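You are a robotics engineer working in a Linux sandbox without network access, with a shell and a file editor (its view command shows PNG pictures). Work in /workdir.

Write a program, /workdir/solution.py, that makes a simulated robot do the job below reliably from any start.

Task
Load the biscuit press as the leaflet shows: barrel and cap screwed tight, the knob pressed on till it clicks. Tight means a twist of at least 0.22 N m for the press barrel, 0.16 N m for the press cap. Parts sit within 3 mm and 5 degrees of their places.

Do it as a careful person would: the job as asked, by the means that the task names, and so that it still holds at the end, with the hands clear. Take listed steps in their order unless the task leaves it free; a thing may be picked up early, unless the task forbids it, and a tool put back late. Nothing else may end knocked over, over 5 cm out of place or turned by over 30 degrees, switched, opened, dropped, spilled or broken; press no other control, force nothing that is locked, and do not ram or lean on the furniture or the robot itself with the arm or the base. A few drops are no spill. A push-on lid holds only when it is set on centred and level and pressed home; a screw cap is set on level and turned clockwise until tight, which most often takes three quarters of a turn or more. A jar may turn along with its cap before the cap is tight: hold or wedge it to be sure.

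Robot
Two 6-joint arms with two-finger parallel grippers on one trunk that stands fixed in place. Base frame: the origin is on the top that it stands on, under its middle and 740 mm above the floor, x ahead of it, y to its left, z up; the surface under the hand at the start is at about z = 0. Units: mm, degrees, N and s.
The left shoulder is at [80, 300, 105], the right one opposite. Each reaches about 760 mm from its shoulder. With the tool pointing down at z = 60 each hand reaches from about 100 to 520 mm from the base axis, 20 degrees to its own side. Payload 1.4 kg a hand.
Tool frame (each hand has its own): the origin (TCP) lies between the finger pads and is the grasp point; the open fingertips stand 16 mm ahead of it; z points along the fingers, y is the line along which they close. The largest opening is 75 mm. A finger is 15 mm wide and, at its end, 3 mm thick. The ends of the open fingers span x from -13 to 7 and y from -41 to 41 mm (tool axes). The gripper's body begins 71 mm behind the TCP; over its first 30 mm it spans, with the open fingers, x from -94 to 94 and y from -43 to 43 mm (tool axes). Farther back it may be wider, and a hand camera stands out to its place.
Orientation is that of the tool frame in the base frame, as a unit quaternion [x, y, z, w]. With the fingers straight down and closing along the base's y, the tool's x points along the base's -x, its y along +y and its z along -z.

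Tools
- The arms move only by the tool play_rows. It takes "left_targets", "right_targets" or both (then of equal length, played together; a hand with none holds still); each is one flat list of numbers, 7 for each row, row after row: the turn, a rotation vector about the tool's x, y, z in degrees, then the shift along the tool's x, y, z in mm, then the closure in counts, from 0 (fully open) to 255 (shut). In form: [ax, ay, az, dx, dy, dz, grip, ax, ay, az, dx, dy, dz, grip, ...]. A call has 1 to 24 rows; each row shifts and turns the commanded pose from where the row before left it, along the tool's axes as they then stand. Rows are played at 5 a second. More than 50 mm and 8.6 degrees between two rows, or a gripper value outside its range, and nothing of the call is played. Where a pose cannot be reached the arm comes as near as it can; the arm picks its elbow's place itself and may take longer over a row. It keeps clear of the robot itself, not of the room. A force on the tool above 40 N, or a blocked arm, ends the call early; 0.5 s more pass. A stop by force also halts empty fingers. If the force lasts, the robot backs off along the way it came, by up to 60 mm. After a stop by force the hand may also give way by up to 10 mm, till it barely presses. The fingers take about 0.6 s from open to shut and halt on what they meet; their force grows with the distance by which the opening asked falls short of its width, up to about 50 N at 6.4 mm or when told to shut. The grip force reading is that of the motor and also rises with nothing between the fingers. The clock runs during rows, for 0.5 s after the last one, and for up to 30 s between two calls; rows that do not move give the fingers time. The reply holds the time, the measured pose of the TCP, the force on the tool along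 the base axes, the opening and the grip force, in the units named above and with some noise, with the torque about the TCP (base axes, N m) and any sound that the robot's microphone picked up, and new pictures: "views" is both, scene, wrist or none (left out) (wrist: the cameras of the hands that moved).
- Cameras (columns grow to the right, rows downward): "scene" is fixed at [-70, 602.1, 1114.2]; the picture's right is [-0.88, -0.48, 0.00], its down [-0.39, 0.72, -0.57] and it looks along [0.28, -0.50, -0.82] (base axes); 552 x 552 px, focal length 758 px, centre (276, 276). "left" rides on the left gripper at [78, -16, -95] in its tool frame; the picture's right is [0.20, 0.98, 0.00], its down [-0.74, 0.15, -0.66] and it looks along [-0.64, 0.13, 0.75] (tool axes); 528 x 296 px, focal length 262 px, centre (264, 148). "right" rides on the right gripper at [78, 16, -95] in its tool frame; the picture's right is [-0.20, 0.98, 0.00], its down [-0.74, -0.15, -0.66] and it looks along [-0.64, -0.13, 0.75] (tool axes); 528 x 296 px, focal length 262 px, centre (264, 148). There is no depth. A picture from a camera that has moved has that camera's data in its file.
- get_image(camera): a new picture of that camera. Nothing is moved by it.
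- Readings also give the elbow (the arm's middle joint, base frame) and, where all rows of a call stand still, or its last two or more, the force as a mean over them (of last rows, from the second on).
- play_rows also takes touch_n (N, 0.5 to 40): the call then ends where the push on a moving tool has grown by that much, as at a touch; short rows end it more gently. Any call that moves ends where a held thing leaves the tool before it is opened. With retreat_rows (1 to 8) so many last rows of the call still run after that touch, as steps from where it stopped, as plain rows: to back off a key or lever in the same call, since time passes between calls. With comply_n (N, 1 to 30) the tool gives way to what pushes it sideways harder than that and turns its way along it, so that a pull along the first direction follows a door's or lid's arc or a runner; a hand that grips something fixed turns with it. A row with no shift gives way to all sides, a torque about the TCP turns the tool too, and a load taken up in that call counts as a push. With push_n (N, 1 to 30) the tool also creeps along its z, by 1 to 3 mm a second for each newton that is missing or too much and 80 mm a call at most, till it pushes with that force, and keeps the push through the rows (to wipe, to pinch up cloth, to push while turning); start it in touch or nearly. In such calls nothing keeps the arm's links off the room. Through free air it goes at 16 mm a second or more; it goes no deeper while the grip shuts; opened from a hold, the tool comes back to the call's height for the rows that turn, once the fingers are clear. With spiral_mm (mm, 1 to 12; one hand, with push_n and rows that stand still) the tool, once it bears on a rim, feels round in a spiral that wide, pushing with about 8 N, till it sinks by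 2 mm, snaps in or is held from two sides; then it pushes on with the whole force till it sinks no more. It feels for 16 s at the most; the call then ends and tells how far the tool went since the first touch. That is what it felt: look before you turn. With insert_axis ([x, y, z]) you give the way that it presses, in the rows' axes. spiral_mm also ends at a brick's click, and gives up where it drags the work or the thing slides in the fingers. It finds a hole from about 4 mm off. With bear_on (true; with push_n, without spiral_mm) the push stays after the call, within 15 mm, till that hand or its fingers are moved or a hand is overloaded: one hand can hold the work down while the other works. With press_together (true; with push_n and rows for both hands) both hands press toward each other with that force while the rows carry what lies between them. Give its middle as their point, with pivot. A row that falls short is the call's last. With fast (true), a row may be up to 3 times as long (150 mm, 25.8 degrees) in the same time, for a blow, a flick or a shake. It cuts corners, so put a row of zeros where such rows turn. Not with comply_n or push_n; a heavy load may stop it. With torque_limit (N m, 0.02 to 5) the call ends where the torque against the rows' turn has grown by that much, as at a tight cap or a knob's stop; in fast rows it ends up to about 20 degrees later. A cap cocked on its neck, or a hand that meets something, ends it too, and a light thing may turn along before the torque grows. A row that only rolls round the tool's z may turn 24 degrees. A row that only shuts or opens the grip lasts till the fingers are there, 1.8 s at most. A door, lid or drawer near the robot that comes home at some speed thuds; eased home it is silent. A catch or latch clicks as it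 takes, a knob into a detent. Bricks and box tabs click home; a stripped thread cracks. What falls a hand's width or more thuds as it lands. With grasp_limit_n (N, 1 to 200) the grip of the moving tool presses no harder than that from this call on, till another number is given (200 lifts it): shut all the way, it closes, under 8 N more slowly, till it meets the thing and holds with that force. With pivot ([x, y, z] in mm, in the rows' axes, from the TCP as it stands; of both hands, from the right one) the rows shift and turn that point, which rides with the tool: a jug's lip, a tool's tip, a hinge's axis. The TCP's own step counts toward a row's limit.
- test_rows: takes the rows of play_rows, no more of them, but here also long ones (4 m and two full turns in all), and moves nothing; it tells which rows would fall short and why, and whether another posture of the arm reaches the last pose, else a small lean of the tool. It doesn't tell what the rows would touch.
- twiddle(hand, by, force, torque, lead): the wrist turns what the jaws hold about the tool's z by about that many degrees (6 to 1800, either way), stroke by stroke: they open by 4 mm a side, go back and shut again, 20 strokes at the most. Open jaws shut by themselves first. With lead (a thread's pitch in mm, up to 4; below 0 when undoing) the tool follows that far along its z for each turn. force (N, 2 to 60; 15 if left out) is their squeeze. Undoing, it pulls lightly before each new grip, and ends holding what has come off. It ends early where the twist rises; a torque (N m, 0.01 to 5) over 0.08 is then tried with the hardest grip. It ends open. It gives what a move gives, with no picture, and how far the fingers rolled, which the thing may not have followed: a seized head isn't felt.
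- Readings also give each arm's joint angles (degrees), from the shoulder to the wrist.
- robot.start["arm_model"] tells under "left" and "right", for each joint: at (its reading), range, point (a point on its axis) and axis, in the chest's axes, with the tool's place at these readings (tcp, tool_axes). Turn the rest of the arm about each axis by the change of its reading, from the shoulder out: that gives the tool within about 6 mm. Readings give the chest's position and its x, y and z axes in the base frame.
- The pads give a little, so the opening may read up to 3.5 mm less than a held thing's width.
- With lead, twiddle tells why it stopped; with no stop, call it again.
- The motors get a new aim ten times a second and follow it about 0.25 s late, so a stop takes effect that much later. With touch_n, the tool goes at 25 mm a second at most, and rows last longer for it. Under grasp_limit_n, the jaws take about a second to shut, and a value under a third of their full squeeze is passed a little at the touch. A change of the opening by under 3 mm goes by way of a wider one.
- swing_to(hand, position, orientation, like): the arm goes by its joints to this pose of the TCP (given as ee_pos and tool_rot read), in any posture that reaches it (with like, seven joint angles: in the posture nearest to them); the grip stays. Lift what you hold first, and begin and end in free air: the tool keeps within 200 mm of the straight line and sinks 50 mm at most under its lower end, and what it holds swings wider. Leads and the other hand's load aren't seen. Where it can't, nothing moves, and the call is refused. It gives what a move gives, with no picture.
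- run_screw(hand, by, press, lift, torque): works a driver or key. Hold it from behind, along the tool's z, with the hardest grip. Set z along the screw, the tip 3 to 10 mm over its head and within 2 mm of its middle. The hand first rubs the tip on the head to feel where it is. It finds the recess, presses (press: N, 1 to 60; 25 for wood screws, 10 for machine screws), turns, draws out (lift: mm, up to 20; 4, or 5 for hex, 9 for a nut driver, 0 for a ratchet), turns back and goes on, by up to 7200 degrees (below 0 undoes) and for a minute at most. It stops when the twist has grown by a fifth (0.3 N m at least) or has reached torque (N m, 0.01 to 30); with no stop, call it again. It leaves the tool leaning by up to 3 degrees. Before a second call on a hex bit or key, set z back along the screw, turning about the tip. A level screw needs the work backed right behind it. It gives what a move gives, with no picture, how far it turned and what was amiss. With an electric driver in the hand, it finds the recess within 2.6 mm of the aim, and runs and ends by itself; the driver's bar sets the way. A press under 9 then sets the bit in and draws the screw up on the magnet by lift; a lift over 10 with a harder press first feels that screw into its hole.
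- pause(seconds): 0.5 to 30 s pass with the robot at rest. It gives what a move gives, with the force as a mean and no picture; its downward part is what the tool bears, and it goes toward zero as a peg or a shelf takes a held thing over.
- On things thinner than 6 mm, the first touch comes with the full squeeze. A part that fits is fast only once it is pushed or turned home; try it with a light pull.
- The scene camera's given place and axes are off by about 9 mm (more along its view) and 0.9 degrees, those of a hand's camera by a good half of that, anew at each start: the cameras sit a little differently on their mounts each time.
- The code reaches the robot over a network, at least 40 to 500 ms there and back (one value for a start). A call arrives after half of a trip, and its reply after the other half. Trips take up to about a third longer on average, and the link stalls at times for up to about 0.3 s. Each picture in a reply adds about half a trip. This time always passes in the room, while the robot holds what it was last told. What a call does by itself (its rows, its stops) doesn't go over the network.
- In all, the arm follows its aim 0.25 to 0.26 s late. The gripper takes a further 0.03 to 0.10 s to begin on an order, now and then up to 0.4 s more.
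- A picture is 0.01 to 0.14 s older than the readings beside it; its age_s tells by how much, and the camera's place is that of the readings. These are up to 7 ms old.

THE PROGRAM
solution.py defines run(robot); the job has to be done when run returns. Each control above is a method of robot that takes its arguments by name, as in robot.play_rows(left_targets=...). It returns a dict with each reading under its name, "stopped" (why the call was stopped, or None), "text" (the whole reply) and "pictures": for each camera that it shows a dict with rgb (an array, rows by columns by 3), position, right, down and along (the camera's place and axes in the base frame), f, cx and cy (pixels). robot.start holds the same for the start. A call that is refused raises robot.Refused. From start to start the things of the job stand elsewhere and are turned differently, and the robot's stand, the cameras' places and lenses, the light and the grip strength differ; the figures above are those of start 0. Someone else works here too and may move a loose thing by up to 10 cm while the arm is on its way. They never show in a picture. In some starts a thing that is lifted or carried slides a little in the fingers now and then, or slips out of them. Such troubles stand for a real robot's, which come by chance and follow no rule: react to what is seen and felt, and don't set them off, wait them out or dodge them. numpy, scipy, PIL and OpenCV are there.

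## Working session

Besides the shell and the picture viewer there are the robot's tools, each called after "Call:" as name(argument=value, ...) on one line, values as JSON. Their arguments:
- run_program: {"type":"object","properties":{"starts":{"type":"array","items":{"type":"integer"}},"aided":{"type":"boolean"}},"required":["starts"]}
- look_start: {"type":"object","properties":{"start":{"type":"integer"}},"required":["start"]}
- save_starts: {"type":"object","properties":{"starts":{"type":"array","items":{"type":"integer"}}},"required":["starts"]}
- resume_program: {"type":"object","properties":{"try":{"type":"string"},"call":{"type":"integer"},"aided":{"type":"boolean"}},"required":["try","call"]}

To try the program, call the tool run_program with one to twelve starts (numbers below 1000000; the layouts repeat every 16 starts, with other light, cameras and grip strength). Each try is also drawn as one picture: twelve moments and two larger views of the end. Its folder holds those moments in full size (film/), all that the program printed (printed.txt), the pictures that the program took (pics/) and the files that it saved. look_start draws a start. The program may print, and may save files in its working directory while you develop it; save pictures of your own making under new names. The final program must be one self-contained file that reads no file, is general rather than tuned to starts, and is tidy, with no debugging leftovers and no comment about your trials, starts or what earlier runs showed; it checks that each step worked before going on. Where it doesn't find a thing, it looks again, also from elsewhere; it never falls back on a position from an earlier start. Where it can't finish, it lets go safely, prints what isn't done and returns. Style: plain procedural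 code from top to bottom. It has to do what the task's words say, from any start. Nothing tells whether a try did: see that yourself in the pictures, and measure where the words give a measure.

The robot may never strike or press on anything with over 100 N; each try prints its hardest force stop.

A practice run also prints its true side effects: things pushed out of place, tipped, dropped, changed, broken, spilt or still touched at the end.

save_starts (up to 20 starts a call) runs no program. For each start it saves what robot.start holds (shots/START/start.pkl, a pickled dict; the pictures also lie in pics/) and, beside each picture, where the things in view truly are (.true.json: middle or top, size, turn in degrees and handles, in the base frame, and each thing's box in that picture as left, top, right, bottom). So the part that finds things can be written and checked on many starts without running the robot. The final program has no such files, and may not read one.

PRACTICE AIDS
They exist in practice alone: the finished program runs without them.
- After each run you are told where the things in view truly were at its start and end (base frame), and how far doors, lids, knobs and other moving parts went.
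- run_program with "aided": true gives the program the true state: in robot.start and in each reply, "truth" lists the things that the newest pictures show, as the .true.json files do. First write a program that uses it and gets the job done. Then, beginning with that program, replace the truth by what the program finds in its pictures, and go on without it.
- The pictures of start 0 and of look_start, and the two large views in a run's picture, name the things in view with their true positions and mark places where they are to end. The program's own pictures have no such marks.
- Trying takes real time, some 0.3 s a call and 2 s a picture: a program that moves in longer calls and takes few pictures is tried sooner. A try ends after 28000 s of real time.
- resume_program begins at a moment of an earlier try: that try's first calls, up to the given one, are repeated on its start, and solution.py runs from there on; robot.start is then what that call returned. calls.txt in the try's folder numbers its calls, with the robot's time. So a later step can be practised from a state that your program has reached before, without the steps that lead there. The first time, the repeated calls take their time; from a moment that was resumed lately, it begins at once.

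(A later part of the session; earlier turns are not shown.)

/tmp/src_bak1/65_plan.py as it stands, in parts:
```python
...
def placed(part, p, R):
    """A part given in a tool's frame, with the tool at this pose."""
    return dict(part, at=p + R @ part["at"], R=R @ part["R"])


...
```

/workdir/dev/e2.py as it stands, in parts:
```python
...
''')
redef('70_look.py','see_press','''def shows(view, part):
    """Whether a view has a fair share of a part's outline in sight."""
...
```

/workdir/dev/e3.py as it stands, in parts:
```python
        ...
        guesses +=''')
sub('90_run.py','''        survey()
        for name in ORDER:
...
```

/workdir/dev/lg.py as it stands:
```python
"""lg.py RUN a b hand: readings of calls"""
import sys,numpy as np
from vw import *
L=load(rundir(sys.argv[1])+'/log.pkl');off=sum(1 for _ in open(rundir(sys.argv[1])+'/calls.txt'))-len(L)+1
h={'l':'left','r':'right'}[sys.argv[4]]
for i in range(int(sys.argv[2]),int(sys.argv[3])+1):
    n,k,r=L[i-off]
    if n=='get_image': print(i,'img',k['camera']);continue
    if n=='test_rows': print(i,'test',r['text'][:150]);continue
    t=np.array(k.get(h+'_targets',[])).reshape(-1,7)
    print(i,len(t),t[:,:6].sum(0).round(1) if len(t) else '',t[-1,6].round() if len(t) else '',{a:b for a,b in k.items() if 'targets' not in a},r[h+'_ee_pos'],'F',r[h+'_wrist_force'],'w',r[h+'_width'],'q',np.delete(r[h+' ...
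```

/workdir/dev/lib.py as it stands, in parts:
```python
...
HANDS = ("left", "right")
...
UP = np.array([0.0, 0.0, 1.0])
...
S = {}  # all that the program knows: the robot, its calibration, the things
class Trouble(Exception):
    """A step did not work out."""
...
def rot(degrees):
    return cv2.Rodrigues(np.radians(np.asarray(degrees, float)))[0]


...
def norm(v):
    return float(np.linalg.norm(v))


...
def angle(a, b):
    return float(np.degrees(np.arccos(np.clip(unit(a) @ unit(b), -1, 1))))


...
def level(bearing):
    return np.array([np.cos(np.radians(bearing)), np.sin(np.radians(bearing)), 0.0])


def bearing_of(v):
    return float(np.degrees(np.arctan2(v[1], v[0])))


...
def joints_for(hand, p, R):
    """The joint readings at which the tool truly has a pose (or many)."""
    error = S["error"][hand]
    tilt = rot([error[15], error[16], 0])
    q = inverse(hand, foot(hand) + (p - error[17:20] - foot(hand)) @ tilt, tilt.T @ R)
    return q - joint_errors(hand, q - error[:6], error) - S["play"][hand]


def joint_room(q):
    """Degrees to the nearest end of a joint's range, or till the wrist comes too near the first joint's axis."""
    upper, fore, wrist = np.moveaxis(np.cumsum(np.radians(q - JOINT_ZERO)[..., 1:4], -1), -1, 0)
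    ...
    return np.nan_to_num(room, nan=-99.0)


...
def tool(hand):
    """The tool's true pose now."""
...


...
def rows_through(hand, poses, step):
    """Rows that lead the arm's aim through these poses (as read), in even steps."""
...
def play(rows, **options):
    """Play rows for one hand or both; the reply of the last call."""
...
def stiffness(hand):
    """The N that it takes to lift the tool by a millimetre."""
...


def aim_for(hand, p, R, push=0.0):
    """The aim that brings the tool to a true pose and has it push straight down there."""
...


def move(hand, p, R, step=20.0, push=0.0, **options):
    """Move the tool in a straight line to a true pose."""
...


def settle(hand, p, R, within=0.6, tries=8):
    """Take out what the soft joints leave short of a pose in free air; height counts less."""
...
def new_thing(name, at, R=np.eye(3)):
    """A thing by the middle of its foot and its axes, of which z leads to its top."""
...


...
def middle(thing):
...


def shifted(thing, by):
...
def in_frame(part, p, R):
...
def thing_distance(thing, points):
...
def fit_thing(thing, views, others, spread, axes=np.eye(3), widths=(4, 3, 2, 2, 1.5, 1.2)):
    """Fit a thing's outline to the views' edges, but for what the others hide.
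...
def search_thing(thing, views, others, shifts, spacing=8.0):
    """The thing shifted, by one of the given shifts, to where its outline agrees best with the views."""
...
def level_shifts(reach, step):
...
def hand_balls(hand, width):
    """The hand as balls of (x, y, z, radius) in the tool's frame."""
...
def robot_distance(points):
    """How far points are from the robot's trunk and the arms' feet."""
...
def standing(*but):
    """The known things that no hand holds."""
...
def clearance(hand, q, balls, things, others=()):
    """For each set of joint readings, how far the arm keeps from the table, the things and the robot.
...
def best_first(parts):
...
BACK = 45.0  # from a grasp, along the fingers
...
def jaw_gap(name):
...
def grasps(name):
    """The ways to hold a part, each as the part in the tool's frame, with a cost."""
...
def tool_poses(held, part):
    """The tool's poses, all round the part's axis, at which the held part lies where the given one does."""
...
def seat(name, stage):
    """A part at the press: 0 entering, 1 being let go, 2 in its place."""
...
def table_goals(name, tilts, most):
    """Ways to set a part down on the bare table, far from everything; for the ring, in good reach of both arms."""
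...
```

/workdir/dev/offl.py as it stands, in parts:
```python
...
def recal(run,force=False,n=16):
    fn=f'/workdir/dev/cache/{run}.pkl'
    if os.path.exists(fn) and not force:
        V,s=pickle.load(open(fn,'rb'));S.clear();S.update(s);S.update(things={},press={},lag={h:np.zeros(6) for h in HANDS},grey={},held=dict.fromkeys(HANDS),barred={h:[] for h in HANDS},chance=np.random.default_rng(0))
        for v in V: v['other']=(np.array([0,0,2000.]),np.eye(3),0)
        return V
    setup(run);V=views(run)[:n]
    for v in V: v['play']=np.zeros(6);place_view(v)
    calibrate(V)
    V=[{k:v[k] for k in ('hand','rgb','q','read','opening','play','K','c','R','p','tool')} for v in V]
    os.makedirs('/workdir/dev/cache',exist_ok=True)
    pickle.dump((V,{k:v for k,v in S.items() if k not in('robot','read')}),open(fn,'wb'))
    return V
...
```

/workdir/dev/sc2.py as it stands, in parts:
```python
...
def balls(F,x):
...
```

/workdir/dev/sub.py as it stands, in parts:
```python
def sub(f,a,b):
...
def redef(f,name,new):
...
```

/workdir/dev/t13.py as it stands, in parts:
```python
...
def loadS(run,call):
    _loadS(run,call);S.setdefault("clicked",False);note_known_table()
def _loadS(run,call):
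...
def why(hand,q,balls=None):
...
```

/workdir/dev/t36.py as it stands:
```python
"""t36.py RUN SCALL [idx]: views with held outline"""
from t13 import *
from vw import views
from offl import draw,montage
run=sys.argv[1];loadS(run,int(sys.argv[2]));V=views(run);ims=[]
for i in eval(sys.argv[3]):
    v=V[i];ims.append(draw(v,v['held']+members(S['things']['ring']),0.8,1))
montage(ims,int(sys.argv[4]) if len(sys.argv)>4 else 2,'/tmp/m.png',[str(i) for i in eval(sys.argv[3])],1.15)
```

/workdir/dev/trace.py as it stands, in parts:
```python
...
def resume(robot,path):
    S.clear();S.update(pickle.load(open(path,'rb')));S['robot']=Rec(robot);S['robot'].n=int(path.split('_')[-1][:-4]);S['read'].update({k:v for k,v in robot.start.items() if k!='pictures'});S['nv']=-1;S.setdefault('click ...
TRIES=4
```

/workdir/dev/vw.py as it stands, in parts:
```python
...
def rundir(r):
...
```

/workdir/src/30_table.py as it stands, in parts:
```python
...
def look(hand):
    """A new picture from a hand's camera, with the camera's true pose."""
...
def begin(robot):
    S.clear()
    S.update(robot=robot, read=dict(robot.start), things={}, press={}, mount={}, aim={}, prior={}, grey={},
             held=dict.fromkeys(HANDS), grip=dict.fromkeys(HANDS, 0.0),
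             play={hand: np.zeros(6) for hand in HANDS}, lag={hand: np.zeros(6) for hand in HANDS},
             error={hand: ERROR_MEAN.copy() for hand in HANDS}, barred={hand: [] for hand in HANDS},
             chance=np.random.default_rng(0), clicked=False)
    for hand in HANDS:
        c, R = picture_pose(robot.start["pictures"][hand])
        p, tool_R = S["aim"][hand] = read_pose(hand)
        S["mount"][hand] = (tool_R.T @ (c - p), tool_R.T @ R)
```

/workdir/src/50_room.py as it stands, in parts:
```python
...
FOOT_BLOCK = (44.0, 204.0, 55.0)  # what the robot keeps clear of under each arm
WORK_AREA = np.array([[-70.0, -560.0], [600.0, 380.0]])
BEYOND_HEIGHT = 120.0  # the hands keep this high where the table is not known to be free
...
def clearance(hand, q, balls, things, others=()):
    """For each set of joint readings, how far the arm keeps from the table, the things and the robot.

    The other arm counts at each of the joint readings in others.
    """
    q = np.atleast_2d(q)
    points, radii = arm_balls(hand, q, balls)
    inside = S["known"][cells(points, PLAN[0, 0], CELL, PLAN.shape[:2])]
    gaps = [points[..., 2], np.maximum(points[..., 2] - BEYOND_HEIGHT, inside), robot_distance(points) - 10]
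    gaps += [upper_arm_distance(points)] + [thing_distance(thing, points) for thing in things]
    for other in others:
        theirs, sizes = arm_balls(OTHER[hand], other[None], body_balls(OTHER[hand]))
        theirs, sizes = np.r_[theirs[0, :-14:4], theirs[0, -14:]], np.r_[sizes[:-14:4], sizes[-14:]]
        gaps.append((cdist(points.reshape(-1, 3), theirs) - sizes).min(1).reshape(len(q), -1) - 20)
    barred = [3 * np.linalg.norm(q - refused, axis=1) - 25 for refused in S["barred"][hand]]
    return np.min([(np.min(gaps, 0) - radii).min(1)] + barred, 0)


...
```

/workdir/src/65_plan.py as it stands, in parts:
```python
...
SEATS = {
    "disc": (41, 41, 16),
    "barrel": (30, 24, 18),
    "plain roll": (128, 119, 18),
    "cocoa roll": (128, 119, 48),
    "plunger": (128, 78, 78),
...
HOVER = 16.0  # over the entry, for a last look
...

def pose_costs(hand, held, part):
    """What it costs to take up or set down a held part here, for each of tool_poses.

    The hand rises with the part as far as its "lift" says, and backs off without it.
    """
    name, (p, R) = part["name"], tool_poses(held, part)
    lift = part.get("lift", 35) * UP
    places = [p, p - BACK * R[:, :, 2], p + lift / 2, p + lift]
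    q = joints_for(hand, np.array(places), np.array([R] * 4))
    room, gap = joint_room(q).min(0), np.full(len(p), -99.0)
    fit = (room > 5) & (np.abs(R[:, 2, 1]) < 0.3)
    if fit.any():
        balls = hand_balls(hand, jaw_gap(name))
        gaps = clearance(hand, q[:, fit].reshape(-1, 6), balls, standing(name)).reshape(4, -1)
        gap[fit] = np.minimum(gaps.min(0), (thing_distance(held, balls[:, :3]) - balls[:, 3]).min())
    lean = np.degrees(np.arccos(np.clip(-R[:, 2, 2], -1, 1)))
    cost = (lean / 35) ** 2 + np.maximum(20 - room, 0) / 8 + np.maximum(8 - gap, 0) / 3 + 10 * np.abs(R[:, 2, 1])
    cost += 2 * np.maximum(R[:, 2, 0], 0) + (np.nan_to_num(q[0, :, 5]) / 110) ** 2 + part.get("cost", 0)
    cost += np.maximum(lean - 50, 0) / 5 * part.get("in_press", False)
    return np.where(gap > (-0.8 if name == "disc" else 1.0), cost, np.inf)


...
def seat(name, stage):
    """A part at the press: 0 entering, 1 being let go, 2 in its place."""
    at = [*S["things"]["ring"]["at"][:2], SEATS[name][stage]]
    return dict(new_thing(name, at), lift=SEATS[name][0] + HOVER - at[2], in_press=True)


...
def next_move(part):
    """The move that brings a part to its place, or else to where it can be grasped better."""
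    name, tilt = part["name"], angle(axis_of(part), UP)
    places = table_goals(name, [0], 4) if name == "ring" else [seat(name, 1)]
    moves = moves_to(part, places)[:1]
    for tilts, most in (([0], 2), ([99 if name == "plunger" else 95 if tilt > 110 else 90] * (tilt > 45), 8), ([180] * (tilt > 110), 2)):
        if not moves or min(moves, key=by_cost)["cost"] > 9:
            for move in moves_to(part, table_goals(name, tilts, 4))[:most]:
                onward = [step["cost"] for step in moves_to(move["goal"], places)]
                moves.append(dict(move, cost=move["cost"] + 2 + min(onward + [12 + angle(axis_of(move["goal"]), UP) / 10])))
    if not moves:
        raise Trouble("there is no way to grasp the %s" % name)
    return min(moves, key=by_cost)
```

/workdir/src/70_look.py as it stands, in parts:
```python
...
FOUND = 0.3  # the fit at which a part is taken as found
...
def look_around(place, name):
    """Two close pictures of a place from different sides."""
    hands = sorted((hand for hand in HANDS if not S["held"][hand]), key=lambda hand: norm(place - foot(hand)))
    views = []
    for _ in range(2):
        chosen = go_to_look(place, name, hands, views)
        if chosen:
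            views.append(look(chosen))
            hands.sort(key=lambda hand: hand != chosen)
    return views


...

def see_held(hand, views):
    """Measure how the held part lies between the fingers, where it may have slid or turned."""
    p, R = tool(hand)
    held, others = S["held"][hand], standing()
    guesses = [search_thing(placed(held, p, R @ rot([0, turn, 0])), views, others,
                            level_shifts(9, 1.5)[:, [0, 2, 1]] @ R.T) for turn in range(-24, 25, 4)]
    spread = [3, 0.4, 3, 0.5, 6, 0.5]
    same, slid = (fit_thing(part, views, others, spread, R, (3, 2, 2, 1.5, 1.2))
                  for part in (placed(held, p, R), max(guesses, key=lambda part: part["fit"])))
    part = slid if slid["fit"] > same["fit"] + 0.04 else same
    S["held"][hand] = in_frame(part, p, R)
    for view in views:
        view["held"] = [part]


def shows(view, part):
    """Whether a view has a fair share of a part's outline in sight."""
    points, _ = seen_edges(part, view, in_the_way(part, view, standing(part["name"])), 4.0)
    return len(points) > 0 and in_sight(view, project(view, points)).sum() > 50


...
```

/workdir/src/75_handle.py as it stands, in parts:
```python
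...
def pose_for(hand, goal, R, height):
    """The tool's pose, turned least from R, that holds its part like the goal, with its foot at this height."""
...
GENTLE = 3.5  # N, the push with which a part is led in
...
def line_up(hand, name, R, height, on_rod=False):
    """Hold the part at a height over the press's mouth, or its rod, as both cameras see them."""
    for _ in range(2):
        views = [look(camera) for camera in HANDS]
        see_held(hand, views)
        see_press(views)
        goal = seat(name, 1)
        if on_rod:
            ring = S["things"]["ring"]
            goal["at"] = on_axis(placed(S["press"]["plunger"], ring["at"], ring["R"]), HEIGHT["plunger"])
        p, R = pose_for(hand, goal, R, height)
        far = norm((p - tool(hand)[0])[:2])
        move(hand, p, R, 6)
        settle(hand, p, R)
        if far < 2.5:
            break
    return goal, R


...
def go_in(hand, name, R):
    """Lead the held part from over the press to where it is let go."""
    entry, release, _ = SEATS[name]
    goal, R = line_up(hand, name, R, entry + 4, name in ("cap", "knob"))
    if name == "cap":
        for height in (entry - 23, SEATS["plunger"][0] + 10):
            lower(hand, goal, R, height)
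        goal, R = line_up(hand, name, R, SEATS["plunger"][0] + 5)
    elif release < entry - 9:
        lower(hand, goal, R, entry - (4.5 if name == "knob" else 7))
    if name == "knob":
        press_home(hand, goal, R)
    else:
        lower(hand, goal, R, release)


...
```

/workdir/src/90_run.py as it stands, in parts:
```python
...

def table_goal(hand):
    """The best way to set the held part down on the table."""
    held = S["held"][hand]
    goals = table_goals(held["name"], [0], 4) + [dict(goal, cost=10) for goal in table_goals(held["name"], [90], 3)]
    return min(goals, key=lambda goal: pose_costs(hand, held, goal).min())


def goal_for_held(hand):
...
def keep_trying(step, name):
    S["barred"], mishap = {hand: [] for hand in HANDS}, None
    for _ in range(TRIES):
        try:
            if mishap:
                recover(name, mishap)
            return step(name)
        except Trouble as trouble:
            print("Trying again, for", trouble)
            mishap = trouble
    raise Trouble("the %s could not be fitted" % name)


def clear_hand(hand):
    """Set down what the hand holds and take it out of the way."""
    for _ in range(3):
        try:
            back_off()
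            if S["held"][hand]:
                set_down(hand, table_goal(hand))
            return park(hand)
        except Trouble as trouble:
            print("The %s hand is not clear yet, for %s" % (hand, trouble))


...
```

View /tmp/m.png

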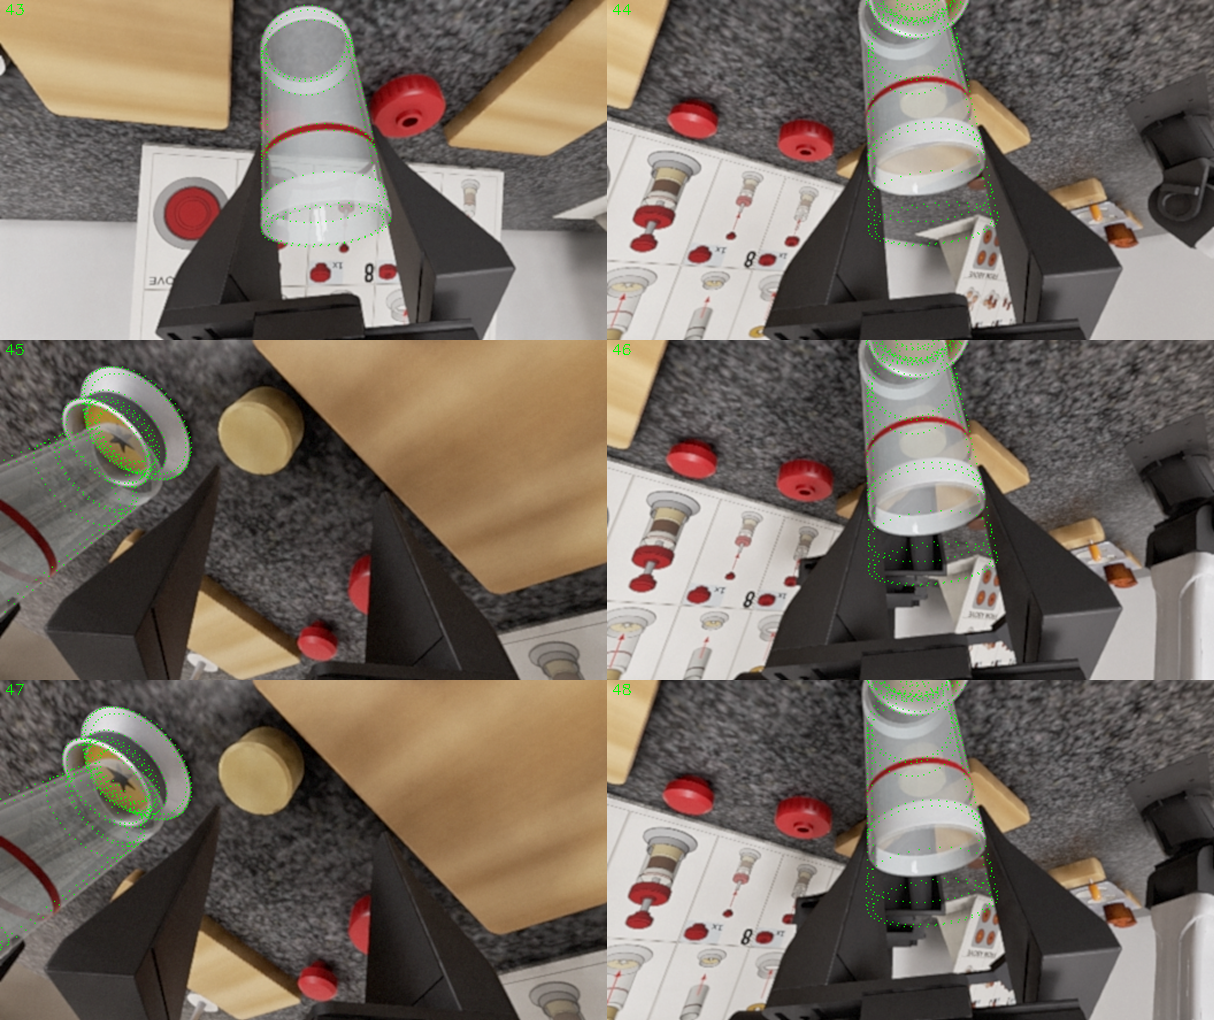

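```bash
cd /workdir/dev; d(){ grep -v "every row" ../runs/$1/dev.txt | cut -c1-165 | grep -B$3 -A$4 "$2"; echo; }; d 043_start81 "cap does not go" 5 0; d 043_start89 "cap does not go" 5 0; d 042_start84 "cap does not go" 4 0;  d 043_start85 "held up" 5 3; d 043_start83 "slipped" 3 9; cat > t37.py <<'E'
from t13 import *
for run,c in (('043_start72',403),('043_start88',417)):
    loadS(run,c);hand='left';held=S['held'][hand]
    for goal in (seat('cap',1),table_goals('cap',[0],4)[0]):
        p,R=tool_poses(held,goal);lift=goal.get('lift',35)*UP
        q=joints_for(hand,np.array([p,p-BACK*R[:,:,2],p+lift/2,p+lift]),np.array([R]*4));room=joint_room(q)
        k=np.argmax(room.min(0));balls=hand_balls(hand,75)
        print(room[:,k],clearance(hand,q[:,k],balls,standing('cap')),(thing_distance(held,balls[:,:3])-balls[:,3]).min())
E
python3 t37.py
```

```text
[539]    again ['121l'] cap fit 0.42 d [ 0.8 -0.4 -0.2]
[542]    in hand ['122l'] held [ 7.  0. 18.] lean 31.9 y-0.0 fit 0.43
[547]    in hand ['124l', '125r'] held [ 6.  -0.2 19. ] lean 31.3 y-0.0 fit 0.40
[547]    again ['124l', '125r'] ring fit 0.36 d [0.  0.4 0.1]
[549]    lined up F [ 0.3 -1.5  1. ] Tz -0.01 w 58.6 foot [  0.5   0.8 186.9] goal [  0.1   0.9 183.2]
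[561] TROUBLE the cap does not go in < lower go_in insert put_in_place keep_trying run fit 0.20
[571]   best_fits ['126r', '127r'] ring [ 126.8 -106.2   -0.1] tilt 0.3@-1 fit 0.50 | next [(180, 0.06)]
[571] ===== put cap t=1034 real=1341
[578]    in hand ['129l', '130r'] held [ 6.7 -0.2 18.4] lean 31.6 y-0.0 fit 0.38
[578]    again ['129l', '130r'] ring fit 0.35 d [0.1 0.6 0.1]
[586]    lined up F [ 0.2 -0.2 -0.6] Tz -0.01 w 58.3 foot [  0.5   0.7 187.1] goal [  0.3   0.7 183.3]
[598] TROUBLE the cap does not go in < lower go_in insert put_in_place keep_trying run fit 0.18

[391]    lowered 160 F [-0.2  0.4  0.1] Tz -0.01 w 58.1 foot [  0.1  -1.2 158.4]
[392]    lowered 138 F [-0.4  0.2 -0.2] Tz -0.01 w 58.1 foot [ -0.4  -0.6 136.8]
[394]    in hand ['102l', '103r'] held [ 8.4  0.4 24.2] lean 26.1 y-0.7 fit 0.47
[394]    again ['102l', '103r'] ring fit 0.47 d [-0.3 -0.  -0. ]
[397]    lined up F [-0.5 -0.2  0.6] Tz -0.05 w 58.1 foot [  0.1  -0.5 132.5] goal [  0.    0.  121.4]
[409] TROUBLE the cap does not go in < lower go_in insert put_in_place keep_trying run fit 0.16

[408]    again ['100l', '101r'] ring fit 0.52 d [-0.  -0.1  0.1]
[413]    in hand ['102l', '103r'] held [ 1.8  0.  20.4] lean 18.5 y0.3 fit 0.35
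[413]    again ['102l', '103r'] ring fit 0.52 d [0.  0.  0.1]
[415]    lined up F [-1.5  1.7 -1.9] Tz 0.01 w 59.0 foot [  0.1   0.6 133.2] goal [  0.    0.  121.3]
[427] TROUBLE the cap does not go in < lower go_in insert put_in_place keep_trying run fit 0.23

[81]    again ['29l'] disc fit 0.49 d [-0.3  0.   0.1]
[84]    in hand ['30l'] held [-0.3  0.1  7.8] lean -0.4 y-0.2 fit 0.41
[88]    robot: left hand would fall short: row 18, 19 (row 18: the arm would meet the other arm; short by 7.0 mm and 0.0 degrees; another posture of the arm reaches 
[89]    robot: left hand would fall short: row 17, 18 (row 17: the arm would meet the other arm; short by 7.0 mm and 0.0 degrees; another posture of the arm reaches 
[91]    robot: stopped in row 20 (left hand): the arm was blocked (arm near the other arm); the commanded pose is now the measured one
[91] TROUBLE the right arm was held up on its way < try_travel go_to_look insert put_in_place keep_trying run fit 0.41
[120]   best_fits ['32r', '33r', '34r', '35r'] cap [ 254.9 -264.    12.8] tilt 28.8@-88 fit 0.67 | next [(180, np.float64(0.53)), (0, np.float64(0.49))]
[120]   best_fits ['32r', '33r', '34r', '35r'] knob [ 255.4 -155.    17.9] tilt 0.0@-58 fit 0.66 | next [(60, np.float64(0.5)), (60, np.float64(0.48))]
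[120]   best_fits ['32r', '33r', '34r', '35r'] cocoa roll [277.2 117.6  20.6] tilt 90.0@99 fit 0.40 | next [(0, 0.25), (90, 0.19)]

[283]    again ['71r'] cocoa roll fit 0.31 d [-0.1  0.1 -0. ]
[286]    in hand ['72r'] held [13.3  0.3 23.5] lean 39.8 y0.2 fit 0.40
[288]    robot: stopped in row 9 (right hand): the held thing left the tool; the commanded pose is now the measured one
[288] TROUBLE the cocoa roll slipped out of the fingers < check_hold play try_travel travel bring insert put_in_place keep_trying run fit 0.40
[299]   best_fits ['73l', '74l'] ring [244.7  89.8   0.1] tilt 0.1@-172 fit 0.50 | next [(180, 0.1)]
[299] ===== put cocoa roll t=521 real=783
[306]    again ['75l', '76l'] ring fit 0.51 d [ 0.   0.3 -0.1]
[306]    seated ['75l', '76l'] cocoa roll inf cocoa roll [244.6  90.5  57. ] tilt 0.9@-78 fit 0.14 ring [244.7  90.   -0. ]
[313]    again ['77l', '78l'] ring fit 0.50 d [ 0.  -0.1 -0. ]
[313]    seated ['77l', '78l'] cocoa roll 3.60 cocoa roll [245.   90.5  57. ] tilt 0.7@-121 fit 0.15 ring [244.7  89.9  -0. ]
[320]    anyhow cocoa roll [241.3  87.6  81.8] tilt 26.4@15 fit 0.24
[327]   best_fits ['81l', '82l'] cocoa roll [197.  105.2  20.4] tilt 90.0@60 fit 0.03 | next [(90, np.float64(0.02)), (90, np.float64(0.02))]
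[327]   best_fits ['81l', '82l'] cocoa roll [284.8 -84.5  18. ] tilt 0.0@-130 fit 0.11 | next [(90, np.float64(0.04)), (90, 0.0)]

[24.9 15.5 15.5  4.9] [11.7 31.  31.7 35. ] 7.323767124398422
[24.4 27.1 27.1 30. ] [-1.4 11.2 16.1 23.2] 7.323767124398422
[24.4 15.  14.9  4.3] [11.1 31.3 31.6 36.5] 7.456678419827135
[25.4 26.2 28.1 29.1] [ 2.2 11.  19.7 23. ] 7.456678419827135
```

```bash
cd /workdir/dev; python3 lg.py 043_start89 397 403 r | cut -c1-150;python3 lg.py 043_start89 397 403 l | cut -c1-150; python3 lg.py 042_start84 415 420 r | cut -c1-150; python3 lg.py 043_start81 549 562 l | cut -c1-150; python3 lg.py 043_start81 586 590 l | cut -c1-150; grep -v "every row" ../runs/043_start81/dev.txt | cut -c1-165 | sed -n '/^\[598\]/,/tighten cap/p';  python3 t36.py 043_start81 571 "[124,125,129,130]"
```

```text
397 1 [-0.1 -0.4  0.1 -0.8  0.  -1. ] 255.0 {} [163.4, -79.0, 153.1] F [-0.5, -0.2, 0.6] w 58.1 q [ 66 -17 113  62  92   5] 
398 3 [ 0.   0.  -0.   4.4  0.1 10.6] 255.0 {} [164.1, -78.1, 145.4] F [-1.1, 0.7, 3.5] w 58.1 q [ 65 -18 115  59  92   5] 
399 2 [ 0.1  1.1 -0.   4.4 -0.3  1.9] 255.0 {} [163.2, -77.8, 145.1] F [1.0, 0.8, 3.0] w 58.1 q [ 66 -18 115  59  92   5] 
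400 1 [ 0.   0.2 -0.   0.8 -0.   0.3] 255.0 {} [163.4, -78.1, 145.0] F [0.3, 0.3, 2.0] w 58.1 q [ 66 -18 116  59  92   5] 
401 2 [-0.1 -1.3  0.1 -5.1  0.3 -2.3] 255.0 {} [163.9, -78.1, 145.0] F [-0.6, 0.1, 1.2] w 58.1 q [ 65 -18 116  59  92   5] 
402 2 [ 0.1  1.  -0.   3.9 -0.2  1.7] 255.0 {} [163.8, -78.1, 144.9] F [-1.0, -0.3, 1.4] w 58.1 q [ 66 -18 116  59  92   5] 
403 1 [ 0.   0.4 -0.   1.5 -0.1  0.6] 255.0 {} [163.8, -78.1, 145.0] F [-0.9, -0.2, 1.9] w 58.1 q [ 66 -18 115  59  92   5] 
397 0   {} [169.4, 98.2, 254.8] F [0.0, -0.2, 0.6] w 74.9 q [  86  -33  110   77  110 -106] 
398 0   {} [169.4, 98.2, 254.8] F [0.0, 0.4, 0.9] w 74.9 q [  86  -33  110   77  110 -106] 
399 0   {} [169.4, 98.2, 254.8] F [0.2, -0.1, -0.7] w 74.9 q [  86  -33  110   77  110 -106] 
400 0   {} [169.4, 98.2, 254.8] F [0.2, 0.4, 0.7] w 74.9 q [  86  -33  110   77  110 -106] 
401 0   {} [169.4, 98.2, 254.8] F [-0.5, -0.4, -0.1] w 74.9 q [  86  -33  110   77  110 -106] 
402 0   {} [169.4, 98.2, 254.8] F [-0.5, 0.1, -0.3] w 74.9 q [  86  -33  110   77  110 -106] 
403 0   {} [169.4, 98.2, 254.8] F [-0.2, -0.1, -0.2] w 74.9 q [  86  -33  110   77  110 -106] 
415 0   {} [137.5, -103.6, 215.9] F [0.0, 0.5, 0.4] w 74.2 q [ 43 -20 105  79  64  29] 
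416 0   {} [137.4, -103.6, 215.9] F [1.3, 0.4, 0.2] w 74.2 q [ 43 -20 105  79  64  29] 
417 0   {} [137.4, -103.6, 215.9] F [0.9, -0.2, 1.0] w 74.2 q [ 43 -20 105  79  64  29] 
418 0   {} [137.4, -103.6, 215.9] F [0.9, 0.4, 0.4] w 74.2 q [ 43 -20 105  79  64  29] 
419 0   {} [137.4, -103.6, 215.9] F [0.1, 0.5, 0.2] w 74.2 q [ 43 -20 105  79  64  29] 
420 0   {} [137.4, -103.6, 215.9] F [-0.5, 0.4, -0.1] w 74.2 q [ 43 -20 105  79  64  29] 
549 1 [-0.  -0.6  0.4 -1.1 -1.  -3.2] 255.0 {} [126.8, -113.4, 216.5] F [0.3, -1.5, 1.0] w 58.6 q [ 81  14  72  61  87 -12] 
550 7 [ 0.  -0.  -0.  14.8 -2.1 22.5] 255.0 {} [126.4, -116.5, 198.0] F [0.1, -0.4, 1.8] w 58.6 q [ 81  11  80  54  87 -12] 
551 3 [ 0.4  1.8 -0.1  7.7 -1.4  3.9] 255.0 {} [125.8, -115.4, 197.4] F [-1.0, 1.5, 1.3] w 58.6 q [ 81  11  80  53  87 -12] 
552 1 [ 0.   0.2 -0.   0.7 -0.1  0.4] 255.0 {} [126.0, -115.4, 197.5] F [-0.2, -0.1, 3.4] w 58.6 q [ 81  11  80  53  87 -12] 
553 3 [-0.4 -2.   0.1 -8.4  1.5 -4.3] 255.0 {} [127.8, -115.8, 197.9] F [-0.1, -1.2, 1.9] w 58.6 q [ 81  11  80  53  87 -12] 
554 3 [ 0.4  1.8 -0.1  7.6 -1.4  3.8] 255.0 {} [126.1, -115.3, 197.1] F [0.0, 3.3, 1.6] w 58.6 q [ 81  11  80  53  87 -12] 
555 1 [ 0.1  0.3 -0.   1.2 -0.2  0.6] 255.0 {} [125.7, -115.2, 197.2] F [0.4, 0.5, 2.1] w 58.6 q [ 81  11  80  53  87 -12] 
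556 11 [ 0.3  1.6 -0.1  2.8 -2.7 -2.7] 255.0 {} [125.0, -113.7, 197.2] F [0.7, 0.5, 2.9] w 58.6 q [ 81  12  79  55  87 -12] 
557 10 [ 0.   0.  -0.   0.1  4.  -0. ] 255.0 {} [127.2, -114.1, 197.2] F [-0.5, -0.5, 1.5] w 58.6 q [ 81  12  79  55  86 -12] 
558 10 [-0.  -0.   0.  -0.3 -5.5 -0.3] 255.0 {} [123.9, -113.3, 197.5] F [0.2, 0.0, 2.2] w 58.6 q [ 81  12  79  55  87 -12] 
559 10 [ 0.   0.  -0.   0.3  7.   0.1] 255.0 {} [127.8, -114.1, 197.2] F [-0.3, 0.3, 2.2] w 58.6 q [ 81  12  78  56  86 -12] 
560 10 [-0.  -0.1  0.  -0.4 -8.5 -0.2] 255.0 {} [122.4, -113.2, 197.7] F [0.5, 0.5, 1.3] w 58.6 q [ 81  11  79  55  87 -12] 
561 10 [ 0.   0.1 -0.   0.4 10.   0.2] 255.0 {} [128.4, -113.3, 197.3] F [-0.2, -1.4, 4.7] w 58.6 q [ 80  12  78  56  86 -12] 
562 6 [ -0.6  -3.7   0.7 -31.2   2.1 -34.9] 255.0 {} [127.0, -112.5, 229.4] F [-0.2, 2.8, -2.4] w 58.6 q [ 81  14  68  64  87 -13] 
586 1 [-0.2  0.1 -0.   0.   0.7  0.3] 255.0 {} [127.0, -113.8, 216.7] F [0.2, -0.2, -0.6] w 58.3 q [ 81  13  73  60  86 -12] 
587 7 [ 0.  -0.  -0.  15.  -2.  22.4] 255.0 {} [126.7, -118.6, 198.1] F [-0.4, -0.1, 1.0] w 58.3 q [ 81  11  80  53  86 -12] 
588 3 [ 0.4  1.8 -0.1  7.8 -1.3  3.8] 255.0 {} [125.9, -117.6, 197.3] F [-0.4, -0.3, 2.0] w 58.3 q [ 81  11  81  52  87 -12] 
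589 1 [ 0.1  0.3 -0.   1.2 -0.2  0.6] 255.0 {} [126.5, -116.6, 197.6] F [0.5, 0.1, 4.6] w 58.3 q [ 81  11  81  52  87 -12] 
590 3 [-0.4 -2.1  0.2 -8.9  1.5 -4.5] 255.0 {} [127.5, -116.8, 198.1] F [0.1, -0.8, 0.5] w 58.3 q [ 81  11  81  52  87 -12] 
[598] TROUBLE the cap does not go in < lower go_in insert put_in_place keep_trying run fit 0.18
[608]   best_fits ['131r', '132r'] ring [ 127.  -105.7   -0.1] tilt 0.1@-13 fit 0.50 | next [(180, 0.1)]
[608] ===== put cap t=1131 real=1474
[616]    in hand ['134l', '135r'] held [ 9.7 -0.4 16.5] lean 32.7 y-0.0 fit 0.42
[616]    again ['134l', '135r'] ring fit 0.34 d [-0.1  0.   0. ]
[621]    in hand ['136l', '137r'] held [10.8 -0.4 15.6] lean 32.5 y-0.1 fit 0.42
[621]    again ['136l', '137r'] ring fit 0.36 d [-0.1  0.4  0.1]
[622]    lined up F [0.2 0.2 0.2] Tz 0.04 w 58.0 foot [  0.1   0.8 186.5] goal [  0.5   0.7 183.4]
[623]    lowered 160 F [ 0.1 -0.6 -0.1] Tz 0.04 w 58.0 foot [  0.1  -0.1 160.3]
[624]    lowered 138 F [ 0.6 -0.2 -0.1] Tz 0.01 w 58.0 foot [ -0.3  -0.1 138. ]
[626]    in hand ['138l', '139r'] held [10.2 -0.6 15.9] lean 32.4 y0.0 fit 0.35
[626]    again ['138l', '139r'] ring fit 0.38 d [-0.  -0.5  0. ]
[631]    lined up F [-0.7  0.3  0. ] Tz -0.01 w 58.0 foot [ -0.1   0.3 132.9] goal [  0.    0.  121.5]
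[632]    lowered 121.5 F [ 0.4 -0.3  0.1] Tz -0.02 w 58.0 foot [  0.5  -0.2 122.3]
[638]    again ['140l', '141r'] ring fit 0.49 d [ 0.  -0.3 -0.2]
[638]    seated ['140l', '141r'] cap 0.42 cap [ 126.7 -107.1  120.5] tilt 1.1@-37 fit 0.45 ring [ 126.8 -106.    -0.2]
[638] ===== tighten cap t=1198 real=1562
```

View /tmp/m.png

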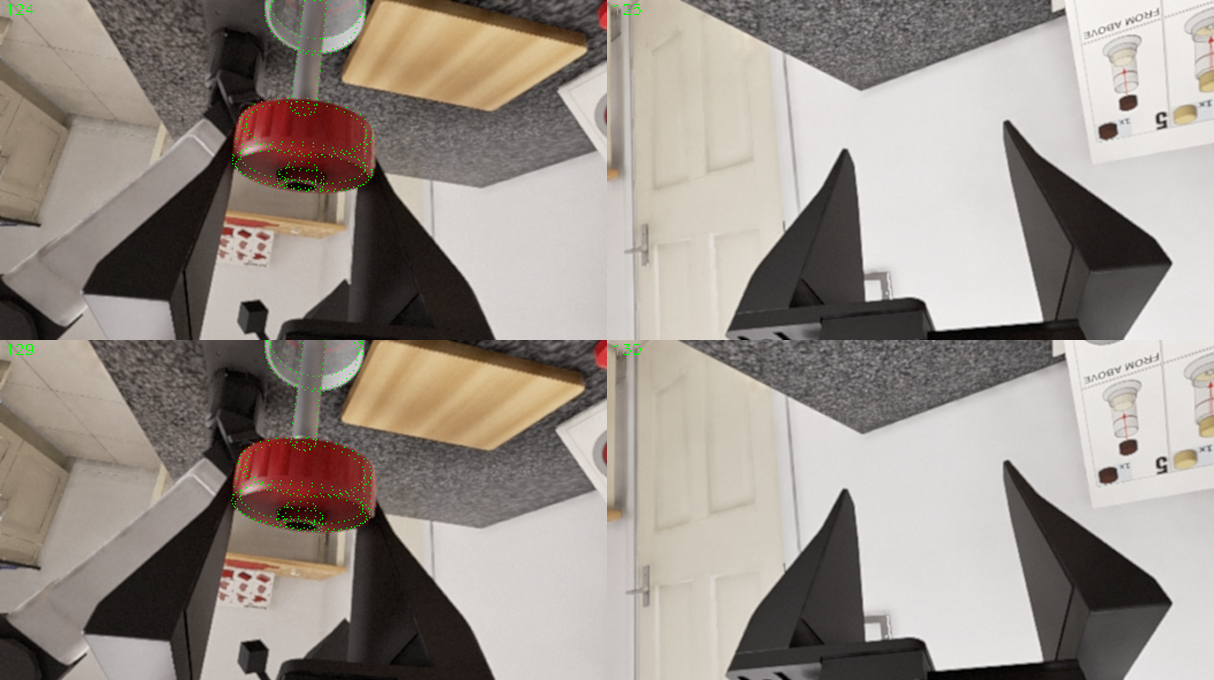

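```bash
cd /workdir/dev; ls ../runs/043_start83/S_*; grep "best_fits.*cocoa" ../runs/043_start83/dev.txt | tail -2 | cut -c1-150; cat > t38.py <<'E'
from t13 import *
import glob
c=max(int(f.split('_')[-1][:-4]) for f in glob.glob(rundir('043_start83')+'/S_*.pkl'));loadS('043_start83',c)
part=S['things']['cocoa roll'];print(part['at'],robot_distance(middle(part)))
out=[]
for hand,held in product(HANDS,grasps('cocoa roll')):
    p,R=tool_poses(held,part);lift=35*UP
    q=joints_for(hand,np.array([p,p-BACK*R[:,:,2],p+lift/2,p+lift]),np.array([R]*4));room=joint_room(q).min(0)
    balls=hand_balls(hand,jaw_gap('cocoa roll'))
    for k in np.flatnonzero(room>3):
        g=clearance(hand,q[:,k],balls,standing('cocoa roll'))
        out.append((g.min(),hand,round(angle(R[k][:,2],-UP)),round(bearing_of(-R[k][:,0])),room[k].round(),g,why(hand,q[np.argmin(g),k],balls)[2]))
for o in sorted(out,key=lambda o:-o[0])[:6]: print(o)
E
python3 t38.py; grep -n "7[0-9] \|8[0-9] " /dev/null; python3 vw.py 043_start83 "[$(grep "best_fits.*cocoa" ../runs/043_start83/dev.txt | tail -1 | sed "s/.*best_fits \['\([0-9]*\).', '\([0-9]*\).*/\1,\2/")]" 2 1.15
```

```text
../runs/043_start83/S_108.pkl
../runs/043_start83/S_151.pkl
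../runs/043_start83/S_220.pkl
../runs/043_start83/S_257.pkl
../runs/043_start83/S_299.pkl
../runs/043_start83/S_30.pkl
../runs/043_start83/S_397.pkl
../runs/043_start83/S_413.pkl
../runs/043_start83/S_70.pkl
[404]   best_fits ['103l', '104l'] cocoa roll [48.6 43.2  0.1] tilt 0.0@-59 fit 0.49 | next [(90, 0.22), (90, 0.2)]
[421]   best_fits ['107l', '108l'] cocoa roll [48.6 43.3  0. ] tilt 0.0@-48 fit 0.46 | next [(90, np.float64(0.25)), (90, 0.2)]
[48.6 43.2  0.1] 9.07964929971871
(np.float64(-5.8965406816651935), 'left', 40, -134, np.float64(6.0), array([-5.9, 20.9, -4.7, -4.7]), [(-6, 'robot', -211), (11, 'cocoa roll', -223), (16, 'table', -221)])
(np.float64(-6.3833544490504295), 'left', 50, -149, np.float64(10.0), array([-6.4, 21.4, -6.3,  3.4]), [(-6, 'robot', -212), (5, 'first board', -11), (10, 'table', -11)])
(np.float64(-6.469546812397546), 'left', 50, 31, np.float64(6.0), array([-6.5,  0.6, -6.5,  3.2]), [(-6, 'robot', -223), (-4, 'table', -78), (6, 'barrel', -8)])
(np.float64(-6.599589507485696), 'left', 45, 31, np.float64(6.0), array([-6.6,  3.7, -6.6,  3.9]), [(-7, 'robot', -223), (6, 'table', -78), (9, 'barrel', -8)])
(np.float64(-6.670171832451615), 'left', 40, 31, np.float64(7.0), array([-6.7,  9.1, -6.7,  0.7]), [(-7, 'robot', -223), (11, 'cocoa roll', -220), (14, 'barrel', -8)])
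(np.float64(-7.55036982160518), 'left', 45, -149, np.float64(11.0), array([-7.6, 26.2, -6.5,  0.2]), [(-8, 'robot', -212), (11, 'cocoa roll', -223), (13, 'first board', -11)])
```

View /tmp/m.png

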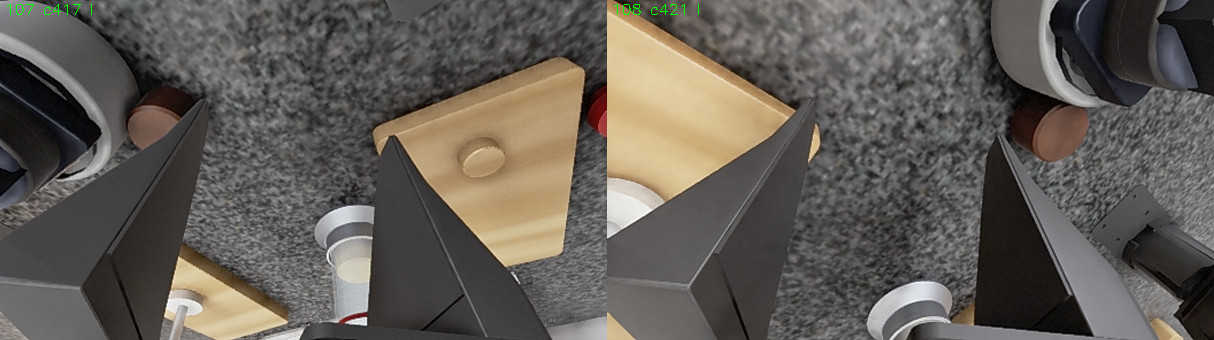

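```bash
cd /workdir/dev; cat > e4.py <<'E'
from sub import *
redef('70_look.py','see_held','''def see_held(hand, views):
    """Measure how the held part lies between the fingers, where it may have slid or turned."""
    p, R = tool(hand)
    held, others = S["held"][hand], standing()

    def fitted(guess):
        return fit_thing(guess, views, others, [3, 0.4, 3, 0.5, 6, 0.5], R, (3, 2, 2, 1.5, 1.2))

    part = fitted(placed(held, p, R))
    for reach, better in ((9, 0.04), (30, 0.08)):
        shifts = level_shifts(reach, 1.5)[:, [0, 2, 1]] @ R.T
        turned = [placed(held, p, R @ rot([0, turn, 0])) for turn in range(-24, 25, 4)]
        slid = fitted(best_first([search_thing(guess, views, others, shifts) for guess in turned])[0])
        part = slid if slid["fit"] > part["fit"] + better else part
        if part["fit"] > FOUND:
            break
    S["held"][hand] = in_frame(part, p, R)
    for view in views:
        view["held"] = [part]
''')
redef('75_handle.py','lower','''def sink(hand, goal, R, height):
    """Lower the held part to a height with a gentle push at the most; whether it gets there, or nearly."""
    p, R = pose_for(hand, goal, R, height)
    push = 0.0
    for _ in range(3):
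        move(hand, p, R, 4, push)
        short = tool(hand)[0][2] - p[2]
        push = min(push + short * stiffness(hand), GENTLE - short * stiffness(hand))
        if short < 2.5 or push <= 0:
            break
    return short < (2.5 if goal["name"] == "knob" else 4.0)


def lower(hand, goal, R, height):
    """Lower the held part to a height; if it stops short, see whether it has slid, then feel round for the way in."""
    if sink(hand, goal, R, height):
        return
    see_held(hand, [look(camera) for camera in HANDS])
    if sink(hand, goal, R, height):
        return
    p, R = pose_for(hand, goal, R, height)
    for radius, start in product((2.0, 3.5, 5.0), (0, 180)):
        centre = np.r_[p[:2], tool(hand)[0][2]]
        places = [centre + radius * level(start + turn) for turn in range(0, 181, 20)]
        play({hand: rows_through(hand, [aim_for(hand, place, R, GENTLE) for place in places], 4)})
        if tool(hand)[0][2] < centre[2] - 2 and sink(hand, goal, R, height):
            return
    raise Trouble("the %s does not go in" % goal["name"])
''')
sub('75_handle.py','''    for _ in range(2):
        views = [look(camera) for camera in HANDS]''','''    for _ in range(3):
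        views = [look(camera) for camera in HANDS]''')
sub('75_handle.py','''        far = norm((p - tool(hand)[0])[:2])
        move(hand, p, R, 6)
        settle(hand, p, R)
        if far < 2.5:
            break
''','''        way = p - tool(hand)[0]
        if move(hand, p, R, 6)["stopped"] or tool(hand)[0][2] > p[2] + 8:
            raise Trouble("the %s has caught on the press" % name)
        settle(hand, p, R)
        if norm(way[:2]) < 2.5 and way[2] < 2.5:
            break
''')
sub('75_handle.py','''        for height in (entry - 23, SEATS["plunger"][0] + 10):
''','''        move(hand, *pose_for(hand, goal, R, entry - 12), 4)
        settle(hand, *pose_for(hand, goal, R, entry - 12))
        for height in (entry - 23, SEATS["plunger"][0] + 10):
''')
sub('65_plan.py','''def pose_costs(hand, held, part):
    """What it costs to take up or set down a held part here, for each of tool_poses.

    The hand rises with the part as far as its "lift" says, and backs off without it.
    """
    name, (p, R) = part["name"], tool_poses(held, part)
''','''def pose_costs(hand, held, part):
    """What it costs to take up or set down a held part here, for each of tool_poses.

    The hand rises with the part as far as its "lift" says, and backs off without it.
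    A grasp that is only planned needs some room to spare.
    """
    name, (p, R), spare = part["name"], tool_poses(held, part), 0.0 if held is S["held"][hand] else 3.0
''')
sub('65_plan.py','fit = (room > 5) &','fit = (room > 2.5 + spare) &')
sub('65_plan.py','gap > (-0.8 if name == "disc" else 1.0)','gap > spare - (3.8 if name == "disc" else 2.0)')
sub('65_plan.py','''    return dict(new_thing(name, at), lift=SEATS[name][0] + HOVER - at[2], in_press=True)''','''    return dict(new_thing(name, at), lift=SEATS[name][0] + HOVER * (1 + (name == "barrel")) - at[2], in_press=True)''')
sub('65_plan.py','''    if not moves:
        raise Trouble("there is no way''','''    if not moves and S["shyness"] > 0:
        S["shyness"] = 0.0
        return next_move(part)
    if not moves:
        raise Trouble("there is no way''')
sub('50_room.py','robot_distance(points) - 10]','robot_distance(points) - S["shyness"]]')
sub('50_room.py','WORK_AREA =','SHYNESS = 10.0  # how far the arms keep from the robot, unless a part lies too near it\nWORK_AREA =')
sub('30_table.py','clicked=False)','clicked=False, shyness=SHYNESS)')
sub('90_run.py','''    S["barred"], mishap = {hand: [] for hand in HANDS}, None''','''    S["barred"], S["shyness"], mishap = {hand: [] for hand in HANDS}, SHYNESS, None''')
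redef('90_run.py','table_goal','''def table_goal(hand):
    """The best way to set the held part down on the table, from a little higher if the fingers stand out under it."""
    held = S["held"][hand]
    goals = table_goals(held["name"], [0], 4) + [dict(goal, cost=10) for goal in table_goals(held["name"], [90], 3)]
    goals += [dict(shifted(goal, 8 * UP), cost=goal["cost"] + 10) for goal in goals]
    return min(goals, key=lambda goal: pose_costs(hand, held, goal).min())
''')
E
python3 e4.py; sed -i 's/S.setdefault("clicked",False)/S.setdefault("clicked",False);S.setdefault("shyness",10.0)/' t13.py; sed -i "s/S.setdefault('clicked',False)/S.setdefault('clicked',False);S.setdefault('shyness',10.0)/" trace.py; sed -i "s/chance=np.random.default_rng(0))/chance=np.random.default_rng(0),shyness=10.0)/" offl.py; python3 build.py lib; cat > t39.py <<'E'
from t13 import *
from vw import views
loadS('043_start81',117);V=views('043_start81')
for ids in ((44,),(45,46)):
    vs=[V[i] for i in ids];v=vs[-1]
    lib.tool=lambda h:(v['p'],v['tool'])
    S['held']['right']=in_frame(V[44]['held'][0],V[44]['p'],V[44]['tool'])
    for x in vs: x['held']=[placed(S['held']['right'],v['p'],v['tool'])]
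    print(S['held']['right']['at']);see_held('right',vs);h=S['held']['right'];print(h['at'],h['fit'],placed(h,v['p'],v['tool'])['at'],S['things']['ring']['at'])
E
python3 t39.py; cat go.py
```

```text
[26.8 -0.2 77. ]
[48.7 -0.8 92.2] 0.3470934629992984 [163.3 -81.1  33.5] [156.6 -74.8   0.1]
[48.7 -0.8 92.2]
[40.7 -0.8 98.7] 0.3055423380562942 [168.3 -72.3  30.7] [156.6 -74.8   0.1]
"""go.py RUN:CALL:FIRSTSTEP[:LASTSTEP] ... [extra.py]: build a solution that resumes (picks the case by its readings); steps like disc, barrel, barrel+ (tighten)"""
import sys,subprocess
from vw import rundir
cases=[(a.split(':')+['knob'])[:4] for a in sys.argv[1:] if ':' in a]
cases=[(f"{rundir(r)}/S_{c}.pkl",f,l) for r,c,f,l in cases]
open('/tmp/res.py','w').write(f'''
def run(robot):
    def far(case):
        r=pickle.load(open(case[0],'rb'))['read'];return abs(r['time_s']-robot.start['time_s'])+sum(norm(np.subtract(r[h+'_ee_pos'],robot.start[h+'_ee_pos'])) for h in HANDS)
    path,first,last=min({cases!r},key=far)
    resume(robot,path)
    steps=[n+t for n in ORDER for t in (('','+') if n in TIGHT else ('',))]
    try:
        for s in steps[steps.index(first):steps.index(last)+1]:
            keep_trying(tighten if s[-1]=='+' else put_in_place,s.rstrip('+'))
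    except _Trouble as t: print("GIVEN UP",t)
    else: _save('end')
    log('END',f"t={{S['read']['time_s']:.0f}} real={{time.time()-T0:.0f}}")
''')
subprocess.run(['python3','build.py','trace.py','/tmp/res.py']+[a for a in sys.argv[1:] if ':' not in a])
```

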